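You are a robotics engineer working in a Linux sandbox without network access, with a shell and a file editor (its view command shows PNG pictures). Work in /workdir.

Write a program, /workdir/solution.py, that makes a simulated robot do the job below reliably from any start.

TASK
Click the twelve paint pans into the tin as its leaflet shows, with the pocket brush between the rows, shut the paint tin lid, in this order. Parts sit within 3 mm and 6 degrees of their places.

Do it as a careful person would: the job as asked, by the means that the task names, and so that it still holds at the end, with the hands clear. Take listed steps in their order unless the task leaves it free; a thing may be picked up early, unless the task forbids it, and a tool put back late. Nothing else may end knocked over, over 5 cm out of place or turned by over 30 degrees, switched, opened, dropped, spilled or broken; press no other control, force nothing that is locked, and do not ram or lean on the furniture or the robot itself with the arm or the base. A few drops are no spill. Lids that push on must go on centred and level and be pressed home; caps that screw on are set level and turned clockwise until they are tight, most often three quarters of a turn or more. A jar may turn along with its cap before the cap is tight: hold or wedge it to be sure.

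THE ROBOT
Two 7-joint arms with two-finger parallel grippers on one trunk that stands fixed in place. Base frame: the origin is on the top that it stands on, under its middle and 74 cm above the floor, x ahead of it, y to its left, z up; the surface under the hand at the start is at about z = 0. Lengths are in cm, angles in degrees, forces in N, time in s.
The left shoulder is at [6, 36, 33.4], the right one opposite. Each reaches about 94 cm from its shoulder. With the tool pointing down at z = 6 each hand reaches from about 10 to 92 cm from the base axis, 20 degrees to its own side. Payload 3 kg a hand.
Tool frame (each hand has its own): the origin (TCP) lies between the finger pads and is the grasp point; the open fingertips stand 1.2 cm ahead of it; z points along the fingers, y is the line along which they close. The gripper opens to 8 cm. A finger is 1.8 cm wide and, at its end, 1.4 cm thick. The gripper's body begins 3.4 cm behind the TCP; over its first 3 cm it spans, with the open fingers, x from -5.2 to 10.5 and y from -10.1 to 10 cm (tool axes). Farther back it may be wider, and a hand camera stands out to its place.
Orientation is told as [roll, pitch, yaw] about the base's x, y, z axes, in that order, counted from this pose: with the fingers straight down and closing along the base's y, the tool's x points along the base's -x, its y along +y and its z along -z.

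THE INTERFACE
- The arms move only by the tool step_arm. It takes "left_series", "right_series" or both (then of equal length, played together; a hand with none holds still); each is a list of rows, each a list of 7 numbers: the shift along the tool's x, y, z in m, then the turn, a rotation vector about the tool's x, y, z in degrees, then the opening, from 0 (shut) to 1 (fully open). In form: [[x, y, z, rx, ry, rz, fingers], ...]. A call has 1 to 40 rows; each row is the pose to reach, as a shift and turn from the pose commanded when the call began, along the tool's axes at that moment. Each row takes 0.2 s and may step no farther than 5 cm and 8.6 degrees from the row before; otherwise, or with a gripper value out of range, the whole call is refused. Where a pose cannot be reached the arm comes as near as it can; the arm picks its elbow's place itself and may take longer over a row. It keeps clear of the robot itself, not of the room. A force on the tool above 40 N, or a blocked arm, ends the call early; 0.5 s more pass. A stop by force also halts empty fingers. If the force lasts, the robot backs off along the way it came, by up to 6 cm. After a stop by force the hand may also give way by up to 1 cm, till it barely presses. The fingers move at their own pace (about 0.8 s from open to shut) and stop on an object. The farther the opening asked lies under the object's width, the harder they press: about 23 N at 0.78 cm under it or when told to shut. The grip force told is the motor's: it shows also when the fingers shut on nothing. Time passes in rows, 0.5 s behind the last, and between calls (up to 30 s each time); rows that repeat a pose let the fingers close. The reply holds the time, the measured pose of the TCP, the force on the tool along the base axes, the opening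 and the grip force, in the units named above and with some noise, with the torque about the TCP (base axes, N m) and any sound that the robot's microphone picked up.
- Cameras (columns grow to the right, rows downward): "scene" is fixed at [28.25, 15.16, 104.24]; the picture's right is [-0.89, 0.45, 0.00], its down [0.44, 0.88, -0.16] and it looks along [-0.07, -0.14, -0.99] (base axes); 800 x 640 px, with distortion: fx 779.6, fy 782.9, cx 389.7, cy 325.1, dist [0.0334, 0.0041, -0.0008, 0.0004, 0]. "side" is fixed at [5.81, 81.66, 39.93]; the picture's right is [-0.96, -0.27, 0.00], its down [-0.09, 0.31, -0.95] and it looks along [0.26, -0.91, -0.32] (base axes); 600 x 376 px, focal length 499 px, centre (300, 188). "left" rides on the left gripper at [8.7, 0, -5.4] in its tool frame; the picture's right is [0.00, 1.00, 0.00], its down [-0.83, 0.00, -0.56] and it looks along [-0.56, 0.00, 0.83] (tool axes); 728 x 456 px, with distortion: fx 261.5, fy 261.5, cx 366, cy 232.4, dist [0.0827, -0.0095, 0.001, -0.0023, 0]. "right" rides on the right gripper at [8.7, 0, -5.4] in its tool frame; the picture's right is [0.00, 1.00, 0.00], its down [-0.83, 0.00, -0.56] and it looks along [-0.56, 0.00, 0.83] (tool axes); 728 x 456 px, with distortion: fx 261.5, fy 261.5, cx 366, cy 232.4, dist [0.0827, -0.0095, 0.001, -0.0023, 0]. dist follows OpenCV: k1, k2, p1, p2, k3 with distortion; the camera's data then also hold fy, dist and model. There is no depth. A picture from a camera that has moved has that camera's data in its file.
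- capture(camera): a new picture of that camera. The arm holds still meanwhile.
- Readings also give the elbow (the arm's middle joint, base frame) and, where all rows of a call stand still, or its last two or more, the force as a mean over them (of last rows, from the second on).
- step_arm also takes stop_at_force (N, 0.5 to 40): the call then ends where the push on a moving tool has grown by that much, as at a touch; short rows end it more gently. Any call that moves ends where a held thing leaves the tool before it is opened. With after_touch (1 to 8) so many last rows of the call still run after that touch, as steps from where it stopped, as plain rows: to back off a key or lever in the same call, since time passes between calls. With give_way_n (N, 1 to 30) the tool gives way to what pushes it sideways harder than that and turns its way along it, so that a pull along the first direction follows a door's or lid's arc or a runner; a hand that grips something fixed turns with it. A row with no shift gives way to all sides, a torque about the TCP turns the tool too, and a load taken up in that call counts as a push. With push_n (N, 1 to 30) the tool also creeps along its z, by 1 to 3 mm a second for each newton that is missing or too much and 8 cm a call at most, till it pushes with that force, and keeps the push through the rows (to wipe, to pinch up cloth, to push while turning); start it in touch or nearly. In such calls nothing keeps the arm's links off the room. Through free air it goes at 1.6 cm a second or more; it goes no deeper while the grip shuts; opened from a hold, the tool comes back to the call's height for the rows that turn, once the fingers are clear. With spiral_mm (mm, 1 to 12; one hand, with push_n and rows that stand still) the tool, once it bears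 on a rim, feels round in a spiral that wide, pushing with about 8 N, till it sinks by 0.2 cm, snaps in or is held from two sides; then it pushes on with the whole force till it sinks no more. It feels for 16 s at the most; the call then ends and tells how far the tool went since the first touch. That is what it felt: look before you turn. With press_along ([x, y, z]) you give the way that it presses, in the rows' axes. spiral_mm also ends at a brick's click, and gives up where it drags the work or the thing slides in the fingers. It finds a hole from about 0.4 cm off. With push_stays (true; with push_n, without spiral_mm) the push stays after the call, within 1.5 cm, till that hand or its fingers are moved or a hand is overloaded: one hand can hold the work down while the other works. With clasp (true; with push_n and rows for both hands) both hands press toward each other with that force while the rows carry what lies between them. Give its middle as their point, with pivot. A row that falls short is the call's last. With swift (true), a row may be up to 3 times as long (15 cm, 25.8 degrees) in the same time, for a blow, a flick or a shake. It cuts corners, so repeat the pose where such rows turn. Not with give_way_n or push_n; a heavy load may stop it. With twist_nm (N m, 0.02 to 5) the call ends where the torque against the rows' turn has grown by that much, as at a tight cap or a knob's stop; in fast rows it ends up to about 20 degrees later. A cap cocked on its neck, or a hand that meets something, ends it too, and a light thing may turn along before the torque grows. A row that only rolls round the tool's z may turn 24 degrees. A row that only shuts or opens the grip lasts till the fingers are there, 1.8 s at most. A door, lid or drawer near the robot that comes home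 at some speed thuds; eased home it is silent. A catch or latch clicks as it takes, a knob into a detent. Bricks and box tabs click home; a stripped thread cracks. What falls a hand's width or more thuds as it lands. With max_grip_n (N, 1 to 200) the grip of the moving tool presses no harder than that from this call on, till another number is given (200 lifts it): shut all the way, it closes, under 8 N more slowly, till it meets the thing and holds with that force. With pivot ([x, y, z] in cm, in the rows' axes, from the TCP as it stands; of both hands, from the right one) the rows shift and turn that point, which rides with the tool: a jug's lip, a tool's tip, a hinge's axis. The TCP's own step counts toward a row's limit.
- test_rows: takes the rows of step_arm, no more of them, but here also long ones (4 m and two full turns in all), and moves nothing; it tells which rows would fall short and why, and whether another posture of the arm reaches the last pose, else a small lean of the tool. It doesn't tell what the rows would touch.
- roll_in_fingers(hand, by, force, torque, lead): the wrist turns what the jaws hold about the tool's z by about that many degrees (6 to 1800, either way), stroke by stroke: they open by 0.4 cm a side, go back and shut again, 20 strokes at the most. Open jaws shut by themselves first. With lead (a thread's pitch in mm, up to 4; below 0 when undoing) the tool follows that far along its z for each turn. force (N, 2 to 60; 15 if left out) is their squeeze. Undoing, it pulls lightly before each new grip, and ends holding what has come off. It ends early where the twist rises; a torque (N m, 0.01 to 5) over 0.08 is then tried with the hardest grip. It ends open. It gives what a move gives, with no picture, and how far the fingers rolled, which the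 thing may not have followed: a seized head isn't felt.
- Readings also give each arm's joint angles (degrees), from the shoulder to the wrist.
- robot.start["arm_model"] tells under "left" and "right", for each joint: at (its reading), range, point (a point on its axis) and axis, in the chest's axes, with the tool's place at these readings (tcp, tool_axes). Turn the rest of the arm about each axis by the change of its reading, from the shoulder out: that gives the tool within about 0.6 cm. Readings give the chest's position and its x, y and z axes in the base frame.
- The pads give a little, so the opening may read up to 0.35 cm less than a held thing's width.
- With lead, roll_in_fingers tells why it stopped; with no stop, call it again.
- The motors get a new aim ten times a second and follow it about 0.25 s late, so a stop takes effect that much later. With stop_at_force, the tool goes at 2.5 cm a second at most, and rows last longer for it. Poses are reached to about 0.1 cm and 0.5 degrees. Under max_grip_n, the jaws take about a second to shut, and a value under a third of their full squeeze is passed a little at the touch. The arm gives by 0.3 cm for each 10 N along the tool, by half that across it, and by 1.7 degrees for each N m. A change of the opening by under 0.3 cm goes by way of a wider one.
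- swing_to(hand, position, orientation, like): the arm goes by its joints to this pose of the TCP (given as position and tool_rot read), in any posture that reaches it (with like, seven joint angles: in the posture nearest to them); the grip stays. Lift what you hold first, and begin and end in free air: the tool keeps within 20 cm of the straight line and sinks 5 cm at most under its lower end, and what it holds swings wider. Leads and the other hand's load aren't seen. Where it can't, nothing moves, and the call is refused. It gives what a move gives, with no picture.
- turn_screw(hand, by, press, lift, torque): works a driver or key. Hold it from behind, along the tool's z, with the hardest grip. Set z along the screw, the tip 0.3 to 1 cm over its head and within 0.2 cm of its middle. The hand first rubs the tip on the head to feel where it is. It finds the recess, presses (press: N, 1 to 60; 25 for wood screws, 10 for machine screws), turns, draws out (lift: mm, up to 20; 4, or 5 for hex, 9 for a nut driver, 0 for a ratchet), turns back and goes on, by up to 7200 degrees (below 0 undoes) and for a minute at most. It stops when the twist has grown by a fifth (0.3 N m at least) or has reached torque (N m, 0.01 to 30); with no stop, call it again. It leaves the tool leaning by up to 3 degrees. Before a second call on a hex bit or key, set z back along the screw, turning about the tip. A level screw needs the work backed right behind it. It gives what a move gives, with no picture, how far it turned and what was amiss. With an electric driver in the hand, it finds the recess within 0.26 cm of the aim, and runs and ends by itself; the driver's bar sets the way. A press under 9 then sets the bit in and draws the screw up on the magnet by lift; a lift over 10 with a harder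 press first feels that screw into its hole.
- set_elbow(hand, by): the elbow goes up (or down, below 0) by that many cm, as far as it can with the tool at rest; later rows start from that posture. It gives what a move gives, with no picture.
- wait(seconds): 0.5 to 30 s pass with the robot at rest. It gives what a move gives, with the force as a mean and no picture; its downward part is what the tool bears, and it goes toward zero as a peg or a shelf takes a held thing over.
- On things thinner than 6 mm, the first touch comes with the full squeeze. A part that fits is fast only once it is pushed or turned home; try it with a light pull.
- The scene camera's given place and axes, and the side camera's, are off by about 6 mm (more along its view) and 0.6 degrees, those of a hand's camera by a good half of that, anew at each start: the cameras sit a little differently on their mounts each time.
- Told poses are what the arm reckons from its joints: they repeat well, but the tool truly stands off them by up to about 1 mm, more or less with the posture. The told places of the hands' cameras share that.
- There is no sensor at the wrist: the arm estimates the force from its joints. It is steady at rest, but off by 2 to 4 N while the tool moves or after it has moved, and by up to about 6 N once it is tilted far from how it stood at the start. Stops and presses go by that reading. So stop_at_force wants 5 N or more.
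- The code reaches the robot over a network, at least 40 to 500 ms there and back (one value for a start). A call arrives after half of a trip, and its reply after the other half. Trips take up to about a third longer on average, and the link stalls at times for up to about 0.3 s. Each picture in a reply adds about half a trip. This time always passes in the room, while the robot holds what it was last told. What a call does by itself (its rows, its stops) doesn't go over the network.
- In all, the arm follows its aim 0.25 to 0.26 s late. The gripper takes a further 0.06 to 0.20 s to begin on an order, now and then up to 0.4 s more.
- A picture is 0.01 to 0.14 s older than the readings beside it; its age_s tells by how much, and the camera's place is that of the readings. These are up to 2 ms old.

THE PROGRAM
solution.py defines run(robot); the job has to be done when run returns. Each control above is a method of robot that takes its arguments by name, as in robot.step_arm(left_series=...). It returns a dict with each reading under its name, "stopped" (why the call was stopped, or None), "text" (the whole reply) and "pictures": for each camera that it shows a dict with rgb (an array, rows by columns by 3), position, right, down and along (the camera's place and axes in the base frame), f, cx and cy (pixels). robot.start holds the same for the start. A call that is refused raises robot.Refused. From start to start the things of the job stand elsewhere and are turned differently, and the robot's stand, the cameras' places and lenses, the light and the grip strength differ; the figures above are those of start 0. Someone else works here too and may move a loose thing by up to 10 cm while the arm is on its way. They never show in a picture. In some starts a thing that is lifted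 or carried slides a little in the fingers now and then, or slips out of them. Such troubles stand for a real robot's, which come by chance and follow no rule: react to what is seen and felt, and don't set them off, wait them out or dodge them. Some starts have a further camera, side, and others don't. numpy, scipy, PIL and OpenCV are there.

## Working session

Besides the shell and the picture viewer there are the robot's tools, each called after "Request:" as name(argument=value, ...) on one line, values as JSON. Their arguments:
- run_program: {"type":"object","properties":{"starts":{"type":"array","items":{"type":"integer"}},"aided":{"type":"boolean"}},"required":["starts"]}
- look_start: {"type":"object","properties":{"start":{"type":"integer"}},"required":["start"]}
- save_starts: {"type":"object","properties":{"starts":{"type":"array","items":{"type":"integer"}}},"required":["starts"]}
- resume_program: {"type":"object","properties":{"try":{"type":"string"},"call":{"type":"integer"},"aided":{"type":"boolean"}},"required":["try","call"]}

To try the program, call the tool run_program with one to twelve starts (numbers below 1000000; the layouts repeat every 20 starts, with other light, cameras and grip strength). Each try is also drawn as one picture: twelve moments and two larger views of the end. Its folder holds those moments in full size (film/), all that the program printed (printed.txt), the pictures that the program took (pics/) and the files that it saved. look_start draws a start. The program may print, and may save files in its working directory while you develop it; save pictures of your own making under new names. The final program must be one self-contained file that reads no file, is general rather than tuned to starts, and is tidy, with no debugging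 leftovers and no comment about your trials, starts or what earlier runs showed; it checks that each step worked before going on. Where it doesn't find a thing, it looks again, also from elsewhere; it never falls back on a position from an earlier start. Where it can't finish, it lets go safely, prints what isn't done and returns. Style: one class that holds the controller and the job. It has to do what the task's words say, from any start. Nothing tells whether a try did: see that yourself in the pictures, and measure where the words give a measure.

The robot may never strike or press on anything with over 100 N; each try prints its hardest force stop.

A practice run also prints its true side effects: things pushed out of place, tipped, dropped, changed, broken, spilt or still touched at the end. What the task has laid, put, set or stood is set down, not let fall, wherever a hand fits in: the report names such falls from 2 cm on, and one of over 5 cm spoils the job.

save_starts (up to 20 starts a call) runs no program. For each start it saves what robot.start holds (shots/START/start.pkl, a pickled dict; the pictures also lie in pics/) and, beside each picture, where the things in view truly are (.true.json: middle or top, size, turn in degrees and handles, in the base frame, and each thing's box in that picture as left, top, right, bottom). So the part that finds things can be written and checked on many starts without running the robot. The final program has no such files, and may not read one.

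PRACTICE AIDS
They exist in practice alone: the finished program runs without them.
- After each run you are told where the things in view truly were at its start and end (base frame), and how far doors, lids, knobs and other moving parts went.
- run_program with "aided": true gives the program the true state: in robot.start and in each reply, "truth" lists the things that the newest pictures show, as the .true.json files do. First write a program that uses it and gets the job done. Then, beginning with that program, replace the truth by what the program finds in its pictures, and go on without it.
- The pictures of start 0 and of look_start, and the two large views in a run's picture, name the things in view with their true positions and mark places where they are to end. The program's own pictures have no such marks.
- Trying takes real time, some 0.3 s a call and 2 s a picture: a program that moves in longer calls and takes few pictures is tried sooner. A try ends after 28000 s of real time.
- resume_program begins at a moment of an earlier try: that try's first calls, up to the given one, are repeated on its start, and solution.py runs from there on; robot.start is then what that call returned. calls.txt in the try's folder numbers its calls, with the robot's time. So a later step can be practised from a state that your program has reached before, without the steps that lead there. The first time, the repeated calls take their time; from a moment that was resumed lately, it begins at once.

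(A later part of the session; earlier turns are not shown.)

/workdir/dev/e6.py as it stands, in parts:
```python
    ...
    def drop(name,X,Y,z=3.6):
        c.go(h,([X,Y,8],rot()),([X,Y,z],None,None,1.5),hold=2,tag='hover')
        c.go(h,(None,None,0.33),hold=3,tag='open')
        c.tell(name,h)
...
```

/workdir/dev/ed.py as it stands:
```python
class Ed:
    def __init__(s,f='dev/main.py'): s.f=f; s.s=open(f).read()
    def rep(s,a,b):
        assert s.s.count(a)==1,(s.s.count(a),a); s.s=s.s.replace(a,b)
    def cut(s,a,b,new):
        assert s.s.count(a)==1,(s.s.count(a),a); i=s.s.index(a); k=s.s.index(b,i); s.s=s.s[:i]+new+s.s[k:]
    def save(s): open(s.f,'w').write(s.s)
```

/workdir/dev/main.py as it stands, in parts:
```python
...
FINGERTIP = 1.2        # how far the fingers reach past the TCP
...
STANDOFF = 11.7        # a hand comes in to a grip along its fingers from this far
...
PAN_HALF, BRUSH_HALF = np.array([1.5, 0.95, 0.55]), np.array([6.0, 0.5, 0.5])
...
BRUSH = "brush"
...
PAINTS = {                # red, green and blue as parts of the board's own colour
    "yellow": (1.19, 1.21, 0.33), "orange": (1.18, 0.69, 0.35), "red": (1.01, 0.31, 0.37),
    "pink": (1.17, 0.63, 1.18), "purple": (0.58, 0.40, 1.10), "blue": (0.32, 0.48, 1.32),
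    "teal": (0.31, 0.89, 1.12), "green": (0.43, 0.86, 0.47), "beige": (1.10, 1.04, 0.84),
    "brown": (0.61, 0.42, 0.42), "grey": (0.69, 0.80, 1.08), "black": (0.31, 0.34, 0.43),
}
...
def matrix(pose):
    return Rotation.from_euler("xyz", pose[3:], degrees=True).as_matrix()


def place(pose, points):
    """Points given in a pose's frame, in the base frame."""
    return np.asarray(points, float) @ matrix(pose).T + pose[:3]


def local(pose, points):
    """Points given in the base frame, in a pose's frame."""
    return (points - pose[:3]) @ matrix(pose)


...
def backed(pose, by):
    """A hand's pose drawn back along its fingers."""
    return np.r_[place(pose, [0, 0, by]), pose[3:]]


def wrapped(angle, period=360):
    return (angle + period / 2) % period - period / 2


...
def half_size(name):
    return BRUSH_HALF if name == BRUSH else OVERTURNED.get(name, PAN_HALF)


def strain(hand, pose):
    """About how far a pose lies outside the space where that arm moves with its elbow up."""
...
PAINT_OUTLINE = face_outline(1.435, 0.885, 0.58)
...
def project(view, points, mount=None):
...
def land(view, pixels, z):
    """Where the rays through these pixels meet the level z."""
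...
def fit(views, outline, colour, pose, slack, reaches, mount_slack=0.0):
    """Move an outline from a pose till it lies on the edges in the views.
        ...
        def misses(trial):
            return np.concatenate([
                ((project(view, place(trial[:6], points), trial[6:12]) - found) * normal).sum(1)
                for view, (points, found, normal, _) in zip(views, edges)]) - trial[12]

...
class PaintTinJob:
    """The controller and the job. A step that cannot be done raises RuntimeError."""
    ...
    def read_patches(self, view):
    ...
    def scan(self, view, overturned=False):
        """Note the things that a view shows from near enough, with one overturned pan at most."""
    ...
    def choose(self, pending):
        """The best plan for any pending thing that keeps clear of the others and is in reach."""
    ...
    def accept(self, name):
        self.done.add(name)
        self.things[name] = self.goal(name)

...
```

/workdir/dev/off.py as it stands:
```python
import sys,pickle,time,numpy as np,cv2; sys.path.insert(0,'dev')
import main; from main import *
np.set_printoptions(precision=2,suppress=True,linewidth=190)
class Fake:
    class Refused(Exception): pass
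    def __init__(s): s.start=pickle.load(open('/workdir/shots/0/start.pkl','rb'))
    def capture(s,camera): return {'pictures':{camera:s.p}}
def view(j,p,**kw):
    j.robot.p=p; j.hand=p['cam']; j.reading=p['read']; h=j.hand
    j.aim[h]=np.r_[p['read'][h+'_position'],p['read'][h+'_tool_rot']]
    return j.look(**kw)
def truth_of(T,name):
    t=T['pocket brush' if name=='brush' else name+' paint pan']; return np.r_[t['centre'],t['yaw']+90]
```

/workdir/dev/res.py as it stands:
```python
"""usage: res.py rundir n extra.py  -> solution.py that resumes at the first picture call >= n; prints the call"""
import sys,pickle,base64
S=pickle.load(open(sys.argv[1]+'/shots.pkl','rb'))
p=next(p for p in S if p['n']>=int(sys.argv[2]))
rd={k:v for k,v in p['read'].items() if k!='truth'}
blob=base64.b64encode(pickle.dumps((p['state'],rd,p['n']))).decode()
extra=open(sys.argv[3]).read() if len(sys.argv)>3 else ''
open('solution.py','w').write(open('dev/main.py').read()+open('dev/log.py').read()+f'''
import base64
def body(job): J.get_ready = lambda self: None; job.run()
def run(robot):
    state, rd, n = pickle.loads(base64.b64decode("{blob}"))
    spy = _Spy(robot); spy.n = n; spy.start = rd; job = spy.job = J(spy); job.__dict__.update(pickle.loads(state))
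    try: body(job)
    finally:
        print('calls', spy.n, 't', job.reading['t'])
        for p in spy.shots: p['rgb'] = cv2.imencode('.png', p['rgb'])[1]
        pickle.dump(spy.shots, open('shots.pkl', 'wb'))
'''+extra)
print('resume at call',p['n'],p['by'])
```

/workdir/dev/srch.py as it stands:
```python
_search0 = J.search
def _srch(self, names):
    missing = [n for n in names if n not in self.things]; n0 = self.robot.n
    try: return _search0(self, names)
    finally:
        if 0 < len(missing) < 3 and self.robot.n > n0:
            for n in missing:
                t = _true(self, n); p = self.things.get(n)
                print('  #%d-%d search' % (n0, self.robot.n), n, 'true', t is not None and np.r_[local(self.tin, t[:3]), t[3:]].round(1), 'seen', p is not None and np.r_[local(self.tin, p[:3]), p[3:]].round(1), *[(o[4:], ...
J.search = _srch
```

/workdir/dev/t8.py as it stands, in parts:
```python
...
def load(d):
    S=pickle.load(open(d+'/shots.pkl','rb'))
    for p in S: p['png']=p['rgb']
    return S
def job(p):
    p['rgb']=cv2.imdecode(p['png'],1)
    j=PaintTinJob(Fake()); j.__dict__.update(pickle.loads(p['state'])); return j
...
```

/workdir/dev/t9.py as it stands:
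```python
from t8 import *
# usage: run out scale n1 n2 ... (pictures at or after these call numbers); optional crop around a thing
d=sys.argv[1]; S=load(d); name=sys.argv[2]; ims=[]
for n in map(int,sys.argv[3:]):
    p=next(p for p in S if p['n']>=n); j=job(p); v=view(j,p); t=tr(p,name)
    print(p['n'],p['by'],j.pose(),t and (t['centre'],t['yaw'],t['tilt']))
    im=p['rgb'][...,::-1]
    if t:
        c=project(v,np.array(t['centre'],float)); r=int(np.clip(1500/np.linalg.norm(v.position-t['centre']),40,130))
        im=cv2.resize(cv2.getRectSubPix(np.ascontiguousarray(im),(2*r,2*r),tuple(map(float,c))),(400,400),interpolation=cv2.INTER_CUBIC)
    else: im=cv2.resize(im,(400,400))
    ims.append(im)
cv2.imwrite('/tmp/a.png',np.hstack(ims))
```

Request:
resume_program(try="028_start26", call=336, aided=true)

```text
start 26: the program ran to its end; ended at 583 s after 105 calls; force stops 0; side effects: none; picture: runs/030_start26/film.png
truly, at the start (base frame, cm): pocket brush middle [40.5, -18.5, 1.3], turned -90.0 degrees; yellow paint pan middle [33.0, -12.0, 1.4], turned -94.0 degrees; orange paint pan middle [25.7, 19.4, 1.4], turned 150.0 degrees; red paint pan middle [25.5, -25.6, 1.4], turned -99.0 degrees; pink paint pan middle [33.0, 27.0, 1.4], turned -83.0 degrees; purple paint pan middle [25.0, 15.0, 1.4], turned -98.0 degrees; blue paint pan middle [33.0, -18.0, 1.4], turned -88.0 degrees; teal paint pan middle [33.0, 21.0, 1.4], turned -89.0 degrees; green paint pan middle [25.3, -10.6, 1.4], turned 1.0 degrees; beige paint pan middle [33.0, 15.0, 1.4], turned -95.0 degrees; brown paint pan middle [34.4, -25.2, 1.4], turned 18.0 degrees; grey paint pan middle [25.0, -18.0, 1.4], turned -91.0 degrees; black paint pan middle [25.0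, 27.0, 1.4], turned -86.0 degrees; paint tin lid middle [40.3, 1.5, 6.3], turned to 125.0 degrees (shut 0.0, open 125.0); paint tin leaflet middle [63.0, 5.7, 13.3], turned -90.0 degrees; paint tin drawing board middle [35.0, 1.5, 0.7], turned -90.0 degrees
truly, at the end (base frame, cm): pocket brush middle [40.5, -18.5, 1.3], turned -90.0 degrees; yellow paint pan middle [33.3, 7.1, 1.8], turned 90.0 degrees; orange paint pan middle [31.9, 10.1, 2.1], turned 144.0 degrees; red paint pan middle [33.3, 2.7, 1.8], turned -90.0 degrees; pink paint pan middle [33.3, 0.5, 1.8], turned -90.0 degrees; purple paint pan middle [33.3, -1.7, 1.8], turned -90.0 degrees; blue paint pan middle [33.3, -4.0, 1.8], turned -90.0 degrees; teal paint pan middle [27.7, 7.1, 1.8], turned -90.0 degrees; green paint pan middle [27.7, 4.9, 1.8], turned 90.0 degrees; beige paint pan middle [27.7, 2.7, 1.8], turned -90.0 degrees; brown paint pan middle [27.7, 0.5, 1.8], turned 90.0 degrees; grey paint pan middle [27.7, -1.7, 1.8], turned -90.0 degrees; black paint pan middle [27.7, -4.0, 1.8], turned -89.0 degrees; paint tin lid middle [40.3, 1.6, 6.3], turned to 125.0 degrees (shut 0.0, open 125.0)
truly, parts that move: paint tin lid turns from 0 (shut) to 125 (open) degrees: 125 at the start, 125 to 125 on the way, 125 at the end
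  #336-339 search orange true [  1.2   8.2   2.2 146.   33. ] seen [  1.2   8.7   1.1 -20.7  21.7  44.4]
#375 plan brown left shift cost 14.1 [ 30.  -7.   3.   0.  35. -87.] -> [ 30. -12.   3.   0.  35. -90.] ways 2 z 5.5
#406 no plan ['orange']
#411 drag orange [31.67 10.19  1.14] [31.64 13.76  7.11 -0.1  -0.1   0.  ]
  #411-414 search orange true [  1.2   8.1   2.2 145.   32. ] seen [  1.2   8.5   0.9 -13.7  13.4  45.1]
#414 no plan ['orange']
#419 drag orange [31.71 10.13  0.94] [31.69 13.66  7.08  0.   -0.3   0.1 ]
  #419-422 search orange true [  1.3   8.3   2.1 144.   29. ] seen [  1.3   8.6   1.  -11.3  12.9  45.9]
#422 no plan ['orange']
#427 drag orange [31.78 10.3   1.  ] [31.78 13.77  7.01  0.2  -0.2   0.1 ]
  #427-430 search orange true [  1.3   8.3   2.1 144.   28. ] seen [  1.3   8.7   1.  -11.2  12.7  46.3]
#430 no plan ['orange']
#435 drag orange [31.83 10.32  1.  ] [31.76 13.8   7.02  0.1   0.   -0.2 ]
  #435-438 search orange true [  1.4   8.4   2.1 144.   27. ] seen [  1.3   8.7   1.  -10.6  11.2  45.8]
#438 no plan ['orange']
#438 no plan ['orange']
Stopped: no way to take: orange
Not in place: orange, brush
The lid is not shut.
calls 441 t 582.6
```

```bash
cd /workdir; ls runs/030_start26; grep -n "^40[6-9]\|^41[0-2]" runs/030_start26/calls.txt | cut -c1-400; tail -n 5 runs/030_start26/calls.txt | cut -c1-300; cd dev; python t9.py ../runs/030_start26 orange 400 414 422 438
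```

```text
calls.txt
film
film.png
pics
printed.txt
shots.pkl
solution.py
406:406 533.1 s step_arm
407:407 533.5 s test_rows
408:408 536.1 s step_arm
409:409 537.4 s step_arm
410:410 540.2 s step_arm
411:411 540.9 s step_arm
412:412 541.0 s test_rows
437 575.5 s step_arm
438 575.6 s capture
439 577.8 s step_arm
440 581.8 s step_arm
441 582.6 s set_elbow
414 ['search'] [37.7   6.22 13.97  0.1  20.    0.3 ] ([31.7, 9.8, 2.2], 145.0, 32)
414 ['search'] [37.7   6.22 13.97  0.1  20.    0.3 ] ([31.7, 9.8, 2.2], 145.0, 32)
422 ['search'] [37.71  6.13 13.97  0.   19.8  -0.1 ] ([31.8, 10.0, 2.1], 144.0, 29)
438 ['search'] [37.82  6.34 13.95 -0.2  20.    0.  ] ([31.9, 10.1, 2.1], 144.0, 27)
```

View /tmp/a.png

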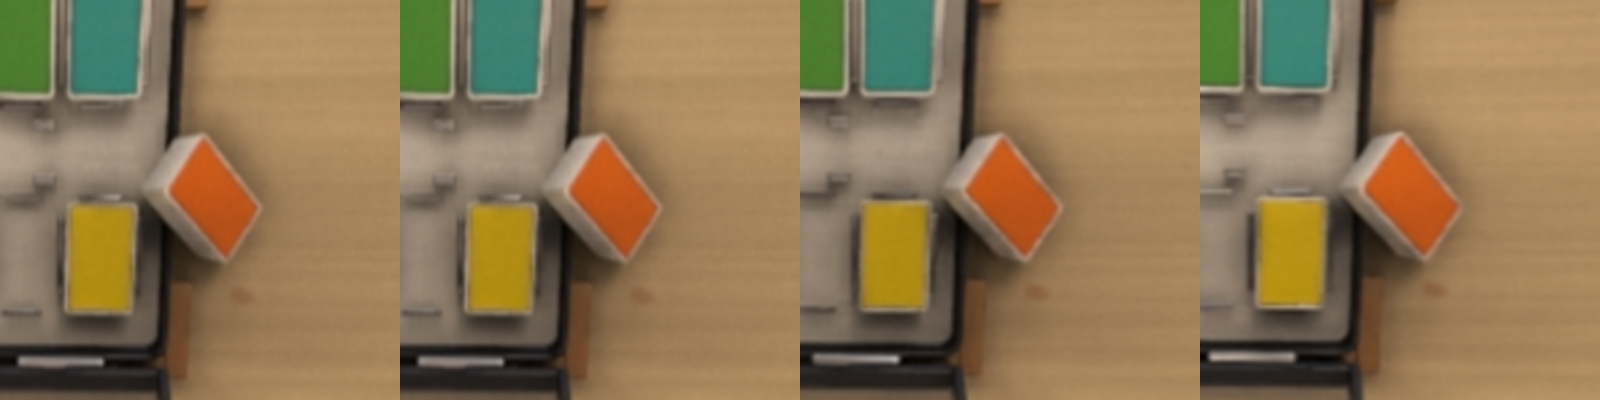

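```bash
cd /workdir; python - <<'E'
import sys; sys.path.insert(0,'dev')
from ed import Ed
e=Ed()
e.rep('''        raised = len(views) > 1 and loose.pose[2] > start[2] + 0.3
''','''        for _ in range(2):    # no corner can lie under the support
            least = start[2] + np.abs(matrix(loose.pose)[2]) @ PAN_HALF - PAN_HALF[2]
            if loose.pose[2] < least - 0.25:
                pose = np.r_[land(views[-1], project(views[-1], loose.pose[:3]), least)[0], loose.pose[3:]]
                loose = fit(views, PAINT_OUTLINE, colour, pose, [0.6, 0.6, 0.05, 15, 15, 10], (6, 3, 2))
        raised = len(views) > 1 and loose.pose[2] > start[2] + 0.3
''')
e.save()
E
cd dev; cat > t23.py <<'E'
from t8 import *
import glob
for d in sorted(glob.glob('../runs/02[78]*')+glob.glob('../runs/03*')):
    try: S=load(d)
    except Exception: continue
    k=Counter()
    for p in S:
        if p['by'] not in (['search'],['home_in']): continue
        for t in p['truth'] or []:
            if 'pan' in t['name'] and 6<t['tilt']<70:
                n=t['name'].split()[0]
                j=job(p); v=view(j,p); c=np.array(t['centre'])
                if np.linalg.norm(v.position-c)>26 or k[n]>4: continue
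                k[n]+=1; j.things.pop(n,None); j.scan(v); q=j.things.get(n)
                print(d[-11:],p['n'],n,'true',local(j.tin,c),t['tilt'],None if q is None else (q[:3]-c,round(np.degrees(np.arccos(matrix(q)[2,2])))))
E
python t23.py
```

```text
027_start28 239 black true [-3.99  9.02  1.6 ] 12 (array([-0.02,  0.25, -0.25]), 0)
027_start30 166 pink true [2.8 3.9 2. ] 20 (array([ 0.01, -0.13, -0.21]), 0)
027_start30 169 pink true [2.8 3.9 2. ] 20 (array([ 0.01, -0.19, -0.02]), 10)
027_start30 172 pink true [2.8 3.9 2. ] 20 (array([ 0.02, -0.02,  0.01]), 18)
028_start23 147 green true [-4.47 -5.38  2.3 ] 12 (array([-0.03, -0.13, -0.23]), 11)
028_start23 151 green true [-4.47 -5.38  2.3 ] 12 (array([-0.07, -0.16, -0.2 ]), 9)
028_start23 153 green true [-4.47 -5.38  2.3 ] 12 (array([-0.07, -0.03,  0.01]), 11)
028_start23 313 red true [ 1.4  -8.11  2.2 ] 36 (array([ 0.02, -0.09, -0.09]), 36)
028_start23 316 red true [ 1.4  -8.11  2.2 ] 36 (array([ 0.03, -0.1 , -0.12]), 35)
028_start23 322 red true [ 1.4  -8.11  2.2 ] 36 (array([ 0.23, -0.35, -0.85]), 0)
028_start23 325 red true [ 1.4  -8.11  2.2 ] 36 (array([-0.44, -0.04, -0.85]), 0)
028_start23 327 red true [ 1.4  -8.11  2.2 ] 36 (array([-0.07, -0.09, -0.12]), 32)
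028_start26 336 orange true [1.19 8.2  2.2 ] 33 (array([ 0.06, -0.06, -0.05]), 34)
028_start28 316 brown true [-3.55 -8.94  1.6 ] 18 (array([-0.  , -0.33, -0.25]), 0)
028_start28 319 brown true [-3.55 -8.94  1.6 ] 18 (array([-0.01, -0.65, -0.25]), 0)
028_start28 321 brown true [-3.55 -8.94  1.6 ] 18 None
028_start28 372 purple true [ 3.4  -3.35  1.9 ] 8 (array([-0.05, -0.07, -0.11]), 0)
028_start28 372 brown true [-3.52 -8.93  1.6 ] 18 (array([-0.01, -0.41, -0.25]), 0)
028_start28 385 brown true [-3.52 -8.93  1.6 ] 18 None
030_start26 339 orange true [1.19 8.2  2.2 ] 33 (array([ 0.05, -0.05, -0.06]), 34)
030_start26 344 orange true [1.19 8.2  2.2 ] 33 None
030_start26 380 orange true [1.08 8.19 2.2 ] 33 None
030_start26 414 orange true [1.19 8.14 2.2 ] 32 (array([ 0.01, -0.01, -0.02]), 32)
030_start26 422 orange true [1.29 8.34 2.1 ] 29 (array([-0.01, -0.02,  0.01]), 29)
```

```bash
cd /workdir; python - <<'E'
import sys; sys.path.insert(0,'dev')
from ed import Ed
e=Ed()
e.rep('''        top = middle + 0.15 * shift + [0, 0, half_size(name)[2] + FINGERTIP]
''','''        lead = 0.15 if self.drags[name] % 2 else -0.15    # by turns ahead of the middle and behind it
        top = middle + lead * shift + [0, 0, half_size(name)[2] + FINGERTIP]
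''')
e.save()
E
python dev/res.py runs/028_start26 336 dev/srch.py
```

```text
resume at call 336 ['search']
```

Request:
resume_program(try="028_start26", call=336, aided=true)

```text
start 26: the program ran to its end; ended at 659 s after 153 calls; force stops 1, the hardest at 40 N; side effects: none; picture: runs/031_start26/film.png
truly, at the start (base frame, cm): pocket brush middle [40.5, -18.5, 1.3], turned -90.0 degrees; yellow paint pan middle [33.0, -12.0, 1.4], turned -94.0 degrees; orange paint pan middle [25.7, 19.4, 1.4], turned 150.0 degrees; red paint pan middle [25.5, -25.6, 1.4], turned -99.0 degrees; pink paint pan middle [33.0, 27.0, 1.4], turned -83.0 degrees; purple paint pan middle [25.0, 15.0, 1.4], turned -98.0 degrees; blue paint pan middle [33.0, -18.0, 1.4], turned -88.0 degrees; teal paint pan middle [33.0, 21.0, 1.4], turned -89.0 degrees; green paint pan middle [25.3, -10.6, 1.4], turned 1.0 degrees; beige paint pan middle [33.0, 15.0, 1.4], turned -95.0 degrees; brown paint pan middle [34.4, -25.2, 1.4], turned 18.0 degrees; grey paint pan middle [25.0, -18.0, 1.4], turned -91.0 degrees; black paint pan middle [25.0, 27.0, 1.4], turned -86.0 degrees; paint tin lid middle [40.3, 1.5, 6.3], turned to 125.0 degrees (shut 0.0, open 125.0); paint tin leaflet middle [63.0, 5.7, 13.3], turned -90.0 degrees; paint tin drawing board middle [35.0, 1.5, 0.7], turned -90.0 degrees
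truly, at the end (base frame, cm): pocket brush middle [30.6, 1.6, 1.7], turned -90.0 degrees; yellow paint pan middle [33.4, 7.1, 1.8], turned 90.0 degrees; orange paint pan middle [33.4, 4.9, 1.8], turned -90.0 degrees; red paint pan middle [33.4, 2.7, 1.8], turned -90.0 degrees; pink paint pan middle [33.4, 0.4, 1.8], turned -90.0 degrees; purple paint pan middle [33.4, -1.8, 1.8], turned -90.0 degrees; blue paint pan middle [33.4, -4.0, 1.8], turned -90.0 degrees; teal paint pan middle [27.8, 7.1, 1.8], turned -90.0 degrees; green paint pan middle [27.8, 4.9, 1.8], turned 89.0 degrees; beige paint pan middle [27.8, 2.7, 1.8], turned -90.0 degrees; brown paint pan middle [27.8, 0.4, 1.8], turned 91.0 degrees; grey paint pan middle [27.8, -1.8, 1.8], turned -90.0 degrees; black paint pan middle [27.8, -4.0, 1.8], turned -89.0 degrees; paint tin lid middle [30.5, 1.6, 2.6], turned to -0.0 degrees (shut 0.0, open 125.0)
truly, parts that move: paint tin lid turns from 0 (shut) to 125 (open) degrees: 125 at the start, -0 to 125 on the way, -0 at the end
  #336-339 search orange true [  1.2   8.2   2.2 146.   33. ] seen [  1.3   8.2   2.1 -22.8  25.7  46.4]
#370 plan orange right shift cost 10.2 [ 32.  10.   4.   0. -15. -19.] -> [ 31.  16.   3.   0. -15.  -0.] ways 2 z 5.2
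 #377 r [31.68, 9.61, 3.77] stopped in row 1 (right hand): the force on the tool passed its limit at 40 N (the readings are from after the stop); the commanded pose is now the me
#379 take failed orange [ 30.7    9.96   7.6    0.1  -14.9  -18.3 ] 4.68
  #379-382 search orange true [  3.   10.2   1.4 174.    0. ] seen [ 3.  10.1  1.3  0.   0.  83.8]
#418 plan brown left shift cost 12.1 [ 30.  -7.   3.   0.  35. -87.] -> [ 31. -12.   3.   0.  35. -90.] ways 2 z 5.5
  #465-468 search brush true [  0.   -0.    1.7 -90.    5. ] seen [-0.  -0.   1.7  0.   0.  90.1]
#472 nudge brush 1 OK [ 30.5   1.6   1.7 -90.    0. ]
 #481 l [28.18, 1.52, 4.63] heard: click
brush [ 30.6   1.6   1.7 -90.    0. ]
The tin is filled and shut.
calls 489 t 659.2
```

```bash
cd /workdir; python - <<'E'
import sys; sys.path.insert(0,'dev')
from ed import Ed
e=Ed()
e.rep('''            plan = self.choose([name for name in names if self.misses[name] < 3])
''','''            plan = self.choose([name for name in names if self.worth_gripping(name)])
''')
e.rep('''    def fetch(self, plan):''','''    def worth_gripping(self, name):
        """A thing that leans steeply, or was missed again and again, is better dragged first."""
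        leaning = matrix(self.things[name])[2, 2] < 0.9
        return self.misses[name] < 3 and not (leaning and self.drags[name] < 2)

    def fetch(self, plan):''')
e.save()
E
python dev/res.py runs/028_start23 571 dev/srch.py
```

```text
resume at call 573 ['search']
```

Request:
resume_program(try="028_start23", call=573, aided=true)

```text
start 23: the program ran to its end; ended at 1065 s after 159 calls; force stops 0; side effects: none; picture: runs/032_start23/film.png
truly, at the start (base frame, cm): pocket brush middle [35.5, -23.5, 1.3], turned -90.0 degrees; yellow paint pan middle [26.4, -16.3, 1.4], turned 99.0 degrees; orange paint pan middle [20.0, 16.0, 1.4], turned -92.0 degrees; red paint pan middle [19.4, -28.0, 1.4], turned 9.0 degrees; pink paint pan middle [28.0, 22.0, 1.4], turned -83.0 degrees; purple paint pan middle [20.0, 10.0, 1.4], turned -98.0 degrees; blue paint pan middle [28.0, -23.0, 1.4], turned -88.0 degrees; teal paint pan middle [28.0, 16.0, 1.4], turned -89.0 degrees; green paint pan middle [19.5, -15.1, 1.4], turned 31.0 degrees; beige paint pan middle [28.0, 10.0, 1.4], turned -95.0 degrees; brown paint pan middle [28.0, -29.0, 1.4], turned -82.0 degrees; grey paint pan middle [20.0, -23.0, 1.4], turned -91.0 degrees; black paint pan middle [18.4, 23.6, 1.4], turned -133.0 degrees; paint tin lid middle [35.3, -3.5, 6.3], turned to 125.0 degrees (shut 0.0, open 125.0); paint tin leaflet middle [57.7, -2.9, 13.3], turned -91.0 degrees; paint tin drawing board middle [30.0, -3.5, 0.7], turned -90.0 degrees
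truly, at the end (base frame, cm): pocket brush middle [25.5, -3.4, 1.7], turned -90.0 degrees; yellow paint pan middle [28.4, 2.1, 1.8], turned -91.0 degrees; orange paint pan middle [28.4, -0.1, 1.8], turned -90.0 degrees; red paint pan middle [28.4, -2.3, 1.8], turned -90.0 degrees; pink paint pan middle [28.4, -4.5, 1.8], turned -90.0 degrees; purple paint pan middle [28.4, -6.8, 1.8], turned -91.0 degrees; blue paint pan middle [28.4, -9.0, 1.8], turned -90.0 degrees; teal paint pan middle [22.8, 2.1, 1.8], turned 90.0 degrees; green paint pan middle [22.8, -0.1, 1.8], turned 90.0 degrees; beige paint pan middle [22.8, -2.3, 1.8], turned -90.0 degrees; brown paint pan middle [22.8, -4.6, 1.8], turned 90.0 degrees; grey paint pan middle [22.8, -6.8, 1.8], turned -90.0 degrees; black paint pan middle [22.8, -9.0, 1.8], turned 90.0 degrees; paint tin lid middle [25.5, -3.4, 2.6], turned to -0.0 degrees (shut 0.0, open 125.0)
truly, parts that move: paint tin lid turns from 0 (shut) to 125 (open) degrees: 125 at the start, -0 to 125 on the way, -0 at the end
  #573-580 search yellow true [  5.3 -21.9   1.4   3.    0. ] seen [  5.4 -21.9   1.4   0.    0.   92.3]
#581 plan yellow right shift cost 1.0 [ 31. -25.   2.   0. -15. 182.] -> [ 25.  15.   2.   0. -15. 180.] ways 2 z 13.7
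#635 put orange l OK seen-exp [0.01 0.03 0.23] ag 0.52 ('true-exp', array([-0.07, -0.08,  0.16]), 'yaw -1 tilt 0')
#651 plan teal right shift cost 10.1 [24.  7.  3.  0. 20. 89.] -> [26. 11.  3.  0. 20. 90.] ways 2 z 5.2
#687 plan brush right final cost 0.1 [ 35. -23.   2.   0.   0.  90.] -> [25. -3.  4.  0.  0. 90.] ways 2 z 9.6
  #704-707 search brush true [ -0.   -0.    1.7 -90.    0. ] seen [-0.   0.   1.7  0.   0.  89.6]
#711 nudge brush 1 OK [ 25.5  -3.4   1.7 -90.    0. ]
 #723 l [23.1, -3.39, 4.82] heard: click
brush [ 25.5  -3.4   1.7 -90.    2. ]
The tin is filled and shut.
calls 732 t 1064.6
```

```bash
cd /workdir; grep -h " plan " runs/022*/printed.txt runs/017*/printed.txt | cut -c1-150
```

```text
#281 plan brush right final cost 0.3 [ 42. -25.   2.  -5.   0. 158.] -> [31. -4.  4. -7.  0. 90.] ways 2 z 9.6
#300 plan brush right final cost 1.9 [ 40. -25.   2.  -5.   0. 158.] -> [31. -4.  4. -7.  0. 90.] ways 3 z 6.6
#89 plan pan on end left shift cost 0.0 [  28.   -5.    3.    0.    0. -182.] -> [  27.  -21.    2.    0.    0. -180.] ways 2 z 4.5
#189 plan red left final cost 1.8 [  25.  -29.    3.    0.    0. -175.] -> [33. -2.  4.  0.  0. -0.] ways 2 z 8.4
#297 plan brush right final cost 0.3 [ 42. -25.   2.  -5.   0. 158.] -> [31. -4.  4. -7.  0. 90.] ways 2 z 13.4
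#339 plan brush right final cost 4.8 [ 42. -25.   2.  -5.   0. 158.] -> [31. -4.  4. -7.  0. 90.] ways 2 z 13.4
#307 plan red left final cost 0.5 [ 23. -26.   3.   0.   0. -90.] -> [28. -2.  4.  0.  0.  0.] ways 2 z 8.4
#173 plan red left final cost 1.0 [  25.  -29.    3.    0.    0. -175.] -> [33. -2.  4.  0.  0.  0.] ways 2 z 8.4
#294 plan red left shift cost 6.6 [  20.  -29.    3.    0.  -15. -175.] -> [  23.  -25.    3.    0.  -15. -180.] ways 2 z 4.7
#306 plan brush right final cost 0.0 [ 41. -18.   2.  -5.   0.  90.] -> [31.  1.  4. -7.  0. 90.] ways 3 z 8.0
```

```bash
cd /workdir/dev; ls ../shots/0 ../shots/0/pics; cat > sim.py <<'E'
from t8 import *
import json,glob
P=pickle.load(open('/tmp/leaf.pkl','rb')); j0=job(P[-1]); j0.read_patches(view(j0,P[-1]))
def layout(k):
    T={}
    for f in glob.glob('../shots/%d/pics/*.true.json'%k):
        d=json.load(open(f)); d=d if isinstance(d,list) else d['things']
        for t in d: T[t['name']]=t
    return T
TIN={0:(25.5,1.5),9:(25.5,1.5),18:(25.5,1.5),3:(25.5,-3.5),5:(25.5,-3.5),13:(25.5,-3.5),6:(30.5,1.5),8:(30.5,-8.5),16:(30.5,-13.5)}
def setup(k):
    T=layout(k); j=PaintTinJob(Fake()); j.tin=np.r_[TIN.get(k,(30.5,-3.5)),0,0,0,0]; j.slots=j0.slots; j.hand='left'
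    j.leaflet=j0.leaflet+(j.tin-j0.tin)[:3]
    j.reaches=lambda *w: True; j.use=lambda h: setattr(j,'hand',h)
    for n in [*PAINTS,BRUSH]:
        t=T.get('pocket brush' if n==BRUSH else n+' paint pan')
        if t is None: print('missing',k,n); j.accept(n); continue
        j.things[n]=np.r_[t['centre'][:2],1.3 if n==BRUSH else 1.35,0,0,wrapped(t['yaw']+180) if n==BRUSH else wrapped(t['yaw']+90,180)]
    return j
def play(j,show=True):
    out=[]; n=0; swaps=0; worst=0; t0=time.time(); high=0
    for names in (list(PAINTS),[BRUSH]):
        while n<40:
            pend=[x for x in names if x not in j.done]
            if not pend: break
            h=j.hand; p=j.choose(pend); n+=1
            if p is None: out.append('NOPLAN %s'%pend); return out,n,99,99
            swaps+=h!=j.hand; s=max(strain(p.hand,q) for q in (p.grip,backed(p.grip,STANDOFF),p.drop)); worst=max(worst,s); high=max(high,p.way[0][2])
            if p.way[0][2]>7 or not p.final or s>0.8 or p.name==BRUSH: out.append('%s %s%s z%.0f s%.1f'%(p.name[:5],p.hand[0],'' if p.final else '~%.0f'%np.linalg.norm((p.drop-p.grip)[:2]),p.way[0][2],s))
            if p.final: j.accept(p.name)
            else: j.things[p.name]=np.r_[place(p.drop,local(p.grip,p.thing[:3])),0,0,wrapped(p.drop[5]+p.turn)]
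    return out+['swaps %d, %.0fs'%(swaps,time.time()-t0)],n,worst,high
if __name__=='__main__':
    for k in map(int,sys.argv[1:]) if sys.argv[1:] else range(20):
        o,n,w,h=play(setup(k)); print(k,n,' | '.join(o),flush=True)
E
python sim.py
```

```text
../shots/0:
pics
start.pkl

../shots/0/pics:
000_left.json
000_left.png
000_left.true.json
000_right.json
000_right.png
000_right.true.json
000_scene.json
000_scene.png
000_scene.true.json
000_side.json
000_side.png
000_side.true.json
0 18 teal r z5 s1.7 | brown r~8 z5 s0.0 | grey l z5 s1.5 | pink l~40 z5 s0.0 | orang l~32 z7 s0.0 | black l~14 z5 s0.0 | red r~12 z5 s0.0 | brush l z10 s0.0 | swaps 4, 10s
1 17 green l z5 s0.8 | pink r z5 s0.9 | blue r z5 s2.1 | brown r~4 z5 s0.0 | brown r z5 s0.9 | red r~14 z5 s0.0 | grey r~12 z5 s0.0 | black l~4 z5 s0.0 | black r z5 s0.9 | brush r z7 s0.0 | swaps 3, 7s
2 16 green l z5 s0.8 | pink r z5 s1.2 | black r z5 s2.0 | blue r z5 s2.1 | brown r~4 z5 s0.0 | brown r z5 s0.9 | red r~11 z5 s0.0 | red r z5 s0.9 | grey r~13 z5 s0.0 | grey r z5 s0.9 | brush r z7 s0.0 | swaps 1, 5s
3 19 orang r z5 s1.3 | green l z5 s1.1 | pink l~5 z5 s0.0 | blue r~7 z10 s0.1 | brown r~40 z5 s0.0 | grey r~34 z7 s0.0 | red r~39 z7 s0.0 | black l~10 z5 s0.0 | brush r z10 s0.0 | swaps 5, 11s
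4 18 green l z5 s0.8 | pink r z5 s1.2 | yello r~2 z5 s0.3 | blue r z5 s2.1 | brown r~2 z5 s0.0 | brown r z5 s0.9 | red r~12 z5 s0.0 | red r z5 s0.9 | grey r~12 z5 s0.0 | black l~6 z5 s0.0 | brush r z7 s0.0 | swaps 3, 8s
5 19 orang r z5 s1.3 | pink r z5 s2.0 | blue r~7 z10 s0.1 | green r~27 z5 s0.0 | brown r~40 z5 s0.0 | red r~44 z10 s0.0 | grey r~40 z10 s0.0 | black l~9 z5 s0.0 | brush r z10 s0.0 | swaps 3, 12s
6 18 grey l z5 s1.2 | teal l z5 s1.2 | brown l z5 s2.0 | pink l~4 z5 s0.0 | purpl l~10 z5 s0.0 | orang l~4 z5 s0.0 | red r~9 z5 s0.0 | black l~9 z5 s0.0 | brush r z7 s0.0 | swaps 3, 8s
7 17 green l z5 s0.8 | pink r z5 s1.2 | blue r z5 s2.1 | brown r~4 z5 s0.0 | brown r z5 s0.9 | red r~12 z5 s0.0 | red r z5 s0.9 | grey r~12 z5 s0.0 | black l~4 z5 s0.0 | black r z5 s0.9 | brush r z7 s0.0 | swaps 3, 7s
8 18 yello r z10 s1.7 | blue r~4 z5 s0.0 | brown r~41 z10 s0.0 | green r~12 z5 s0.0 | grey r~12 z5 s0.0 | red r~14 z5 s0.0 | brush r z10 s0.0 | swaps 1, 8s
9 19 purpl r z5 s1.0 | blue l z5 s0.8 | grey l z5 s2.0 | teal l~6 z5 s0.0 | brown r~8 z5 s0.0 | pink l~12 z5 s0.0 | red r~11 z5 s0.0 | orang l~35 z7 s0.2 | black l~14 z5 s0.0 | brush r z7 s0.0 | swaps 7, 11s
10 17 green l z5 s0.8 | blue r z5 s2.1 | brown r~4 z5 s0.0 | brown r z5 s0.9 | red r~12 z5 s0.0 | red r z5 s0.9 | grey r~12 z5 s0.0 | black l~4 z5 s0.0 | black r z5 s0.9 | brush r z7 s0.0 | swaps 3, 6s
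11 18 pink r z5 s1.2 | brown r~4 z5 s0.0 | brown r z5 s0.9 | blue r z5 s2.1 | beige r~4 z5 s0.4 | red r~12 z5 s0.0 | red r z5 s0.9 | grey r~12 z5 s0.0 | black l~4 z5 s0.0 | black r z5 s0.9 | brush r z7 s0.0 | swaps 3, 8s
12 17 green l z5 s0.8 | blue l z5 s1.5 | pink r z5 s1.2 | brown r~4 z5 s0.0 | brown r z5 s0.9 | red r~12 z5 s0.0 | red r z5 s0.9 | grey r~12 z5 s0.0 | black l~4 z5 s0.0 | black r z5 s0.9 | brush r z7 s0.0 | swaps 3, 7s
13 20 orang r z5 s1.8 | pink r z5 s2.0 | blue r~34 z14 s0.0 | yello r~29 z5 s0.0 | green r~28 z5 s0.0 | brown r~40 z5 s0.0 | grey r~34 z7 s0.0 | red r~44 z10 s0.0 | black l~8 z5 s0.0 | brush r z10 s0.0 | swaps 3, 13s
14 17 pink r z5 s1.2 | green l z5 s0.8 | blue l z5 s1.5 | black l~8 z5 s0.0 | brown r~4 z5 s0.0 | brown r z5 s0.9 | red r~12 z5 s0.0 | red r z5 s0.9 | grey r~13 z5 s0.0 | brush r z7 s0.0 | swaps 3, 6s
15 17 pink r z5 s1.2 | blue r~6 z5 s0.0 | green l z5 s0.8 | grey l z5 s2.0 | black l~8 z5 s0.0 | brown r~2 z5 s0.0 | red r~12 z5 s0.0 | red r z5 s0.9 | brush r z7 s0.0 | swaps 3, 6s
16 40 black l~4 z5 s0.0 | black l z5 s1.1 | blue r~34 z14 s0.0 | brown r~40 z5 s0.0 | red r~48 z7 s0.0 | grey r~9 z5 s0.6 | grey r~4 z5 s0.0 | grey r~0 z5 s0.0 | grey r~0 z5 s0.0 | grey r~0 z5 s0.0 | grey r~0 z5 s0.0 | grey r~0 z5 s0.0 | grey r~0 z5 s0.0 | grey r~0 z5 s0.0 | grey r~0 z5 s0.0 | grey r~0 z5 s0.0 | grey r~0 z5 s0.0 | grey r~0 z5 s0.0 | grey r~0 z5 s0.0 | grey r~0 z5 s0.0 | grey r~0 z5 s0.0 | grey r~0 z5 s0.0 | grey r~0 z5 s0.0 | grey r~0 z5 s0.0 | grey r~0 z5 s0.0 | grey r~0 z5 s0.0 | grey r~0 z5 s0.0 | grey r~0 z5 s0.0 | grey r~0 z5 s0.0 | grey r~0 z5 s0.0 | grey r~0 z5 s0.0 | grey r~0 z5 s0.0 | swaps 1, 51s
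17 17 pink r z5 s1.2 | blue r z5 s2.1 | brown r~5 z5 s0.0 | brown r z5 s0.9 | grey r~12 z5 s0.0 | red r~12 z5 s0.0 | black l~4 z5 s0.0 | black r z5 s0.9 | brush r z7 s0.0 | swaps 3, 7s
18 19 purpl r z5 s1.0 | teal r z5 s1.7 | blue r~10 z5 s0.0 | grey l z5 s2.0 | pink l~12 z5 s0.0 | brown r~8 z5 s0.0 | orang l~34 z7 s0.0 | black l~14 z5 s0.0 | red r~11 z5 s0.0 | brush l z10 s0.0 | swaps 6, 10s
19 18 green l z5 s0.8 | blue r z5 s0.9 | pink r z5 s1.2 | yello r~1 z5 s0.0 | brown r~4 z5 s0.0 | brown r z5 s0.9 | red r~12 z5 s0.0 | red r z5 s0.9 | grey r~12 z5 s0.0 | black l~4 z5 s0.0 | black r z5 s0.9 | brush r z7 s0.0 | swaps 3, 8s
```

```bash
cd /workdir; python - <<'E'
import sys; sys.path.insert(0,'dev')
from ed import Ed
e=Ed()
e.rep('''    by_other_arm = (-side * pose[1] - 0.5 * pose[0] - 2) / 3
    excess = (23.3 - stretch, stretch - 68, past_trunk, by_other_arm, (twist - 190) / 10, (-95 - twist) / 10)
''','''    excess = (23.3 - stretch, stretch - 68, past_trunk, (twist - 190) / 10, (-95 - twist) / 10)
''')
e.save()
E
cd dev; (python sim.py 0 1 2 3 4 5 6 7 8 9 >/tmp/s0 &  python sim.py 10 11 12 13 14 15 16 17 18 19 > /tmp/s1; wait); cat /tmp/s0 /tmp/s1 | cut -c1-260
```

```text
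0 15 black r~4 z5 s0.0 | red r~2 z5 s0.0 | brush l z5 s0.0 | swaps 2, 3s
1 13 brush l z5 s0.0 | swaps 2, 1s
2 13 brush r z7 s0.0 | swaps 1, 1s
3 15 black r~4 z5 s0.0 | red r~4 z5 s0.0 | brush l z5 s0.0 | swaps 2, 3s
4 14 yello r~2 z5 s0.3 | brush l z5 s0.0 | swaps 2, 2s
5 15 red r~4 z5 s0.0 | grey l~4 z5 s0.0 | brush l z5 s0.0 | swaps 2, 3s
6 13 brush r z7 s0.0 | swaps 1, 1s
7 13 brush r z7 s0.0 | swaps 1, 1s
8 14 brown l z5 s1.0 | red l~4 z5 s0.0 | brush l z5 s0.0 | swaps 2, 2s
9 15 red l z5 s1.0 | orang l~8 z5 s0.2 | black r~4 z5 s0.0 | brush r z7 s0.0 | swaps 3, 3s
10 13 brush r z7 s0.0 | swaps 1, 1s
11 14 beige r~4 z5 s0.4 | brush r z7 s0.0 | swaps 1, 2s
12 13 brush r z7 s0.0 | swaps 1, 1s
13 15 yello r~4 z5 s0.0 | red l~4 z5 s0.0 | brush l z5 s0.0 | swaps 2, 3s
14 13 brush r z7 s0.0 | swaps 1, 1s
15 13 brush r z7 s0.0 | swaps 1, 1s
16 16 black l z5 s1.5 | brown l~4 z5 s0.0 | grey l~6 z5 s0.8 | red r~6 z5 s0.0 | brush r z10 s0.0 | swaps 3, 3s
17 13 brush r z7 s0.0 | swaps 1, 1s
18 14 red l z5 s1.0 | black l~4 z5 s0.0 | brush r z7 s0.0 | swaps 3, 2s
19 14 yello r~4 z5 s0.0 | brush l z5 s0.0 | swaps 2, 2s
```

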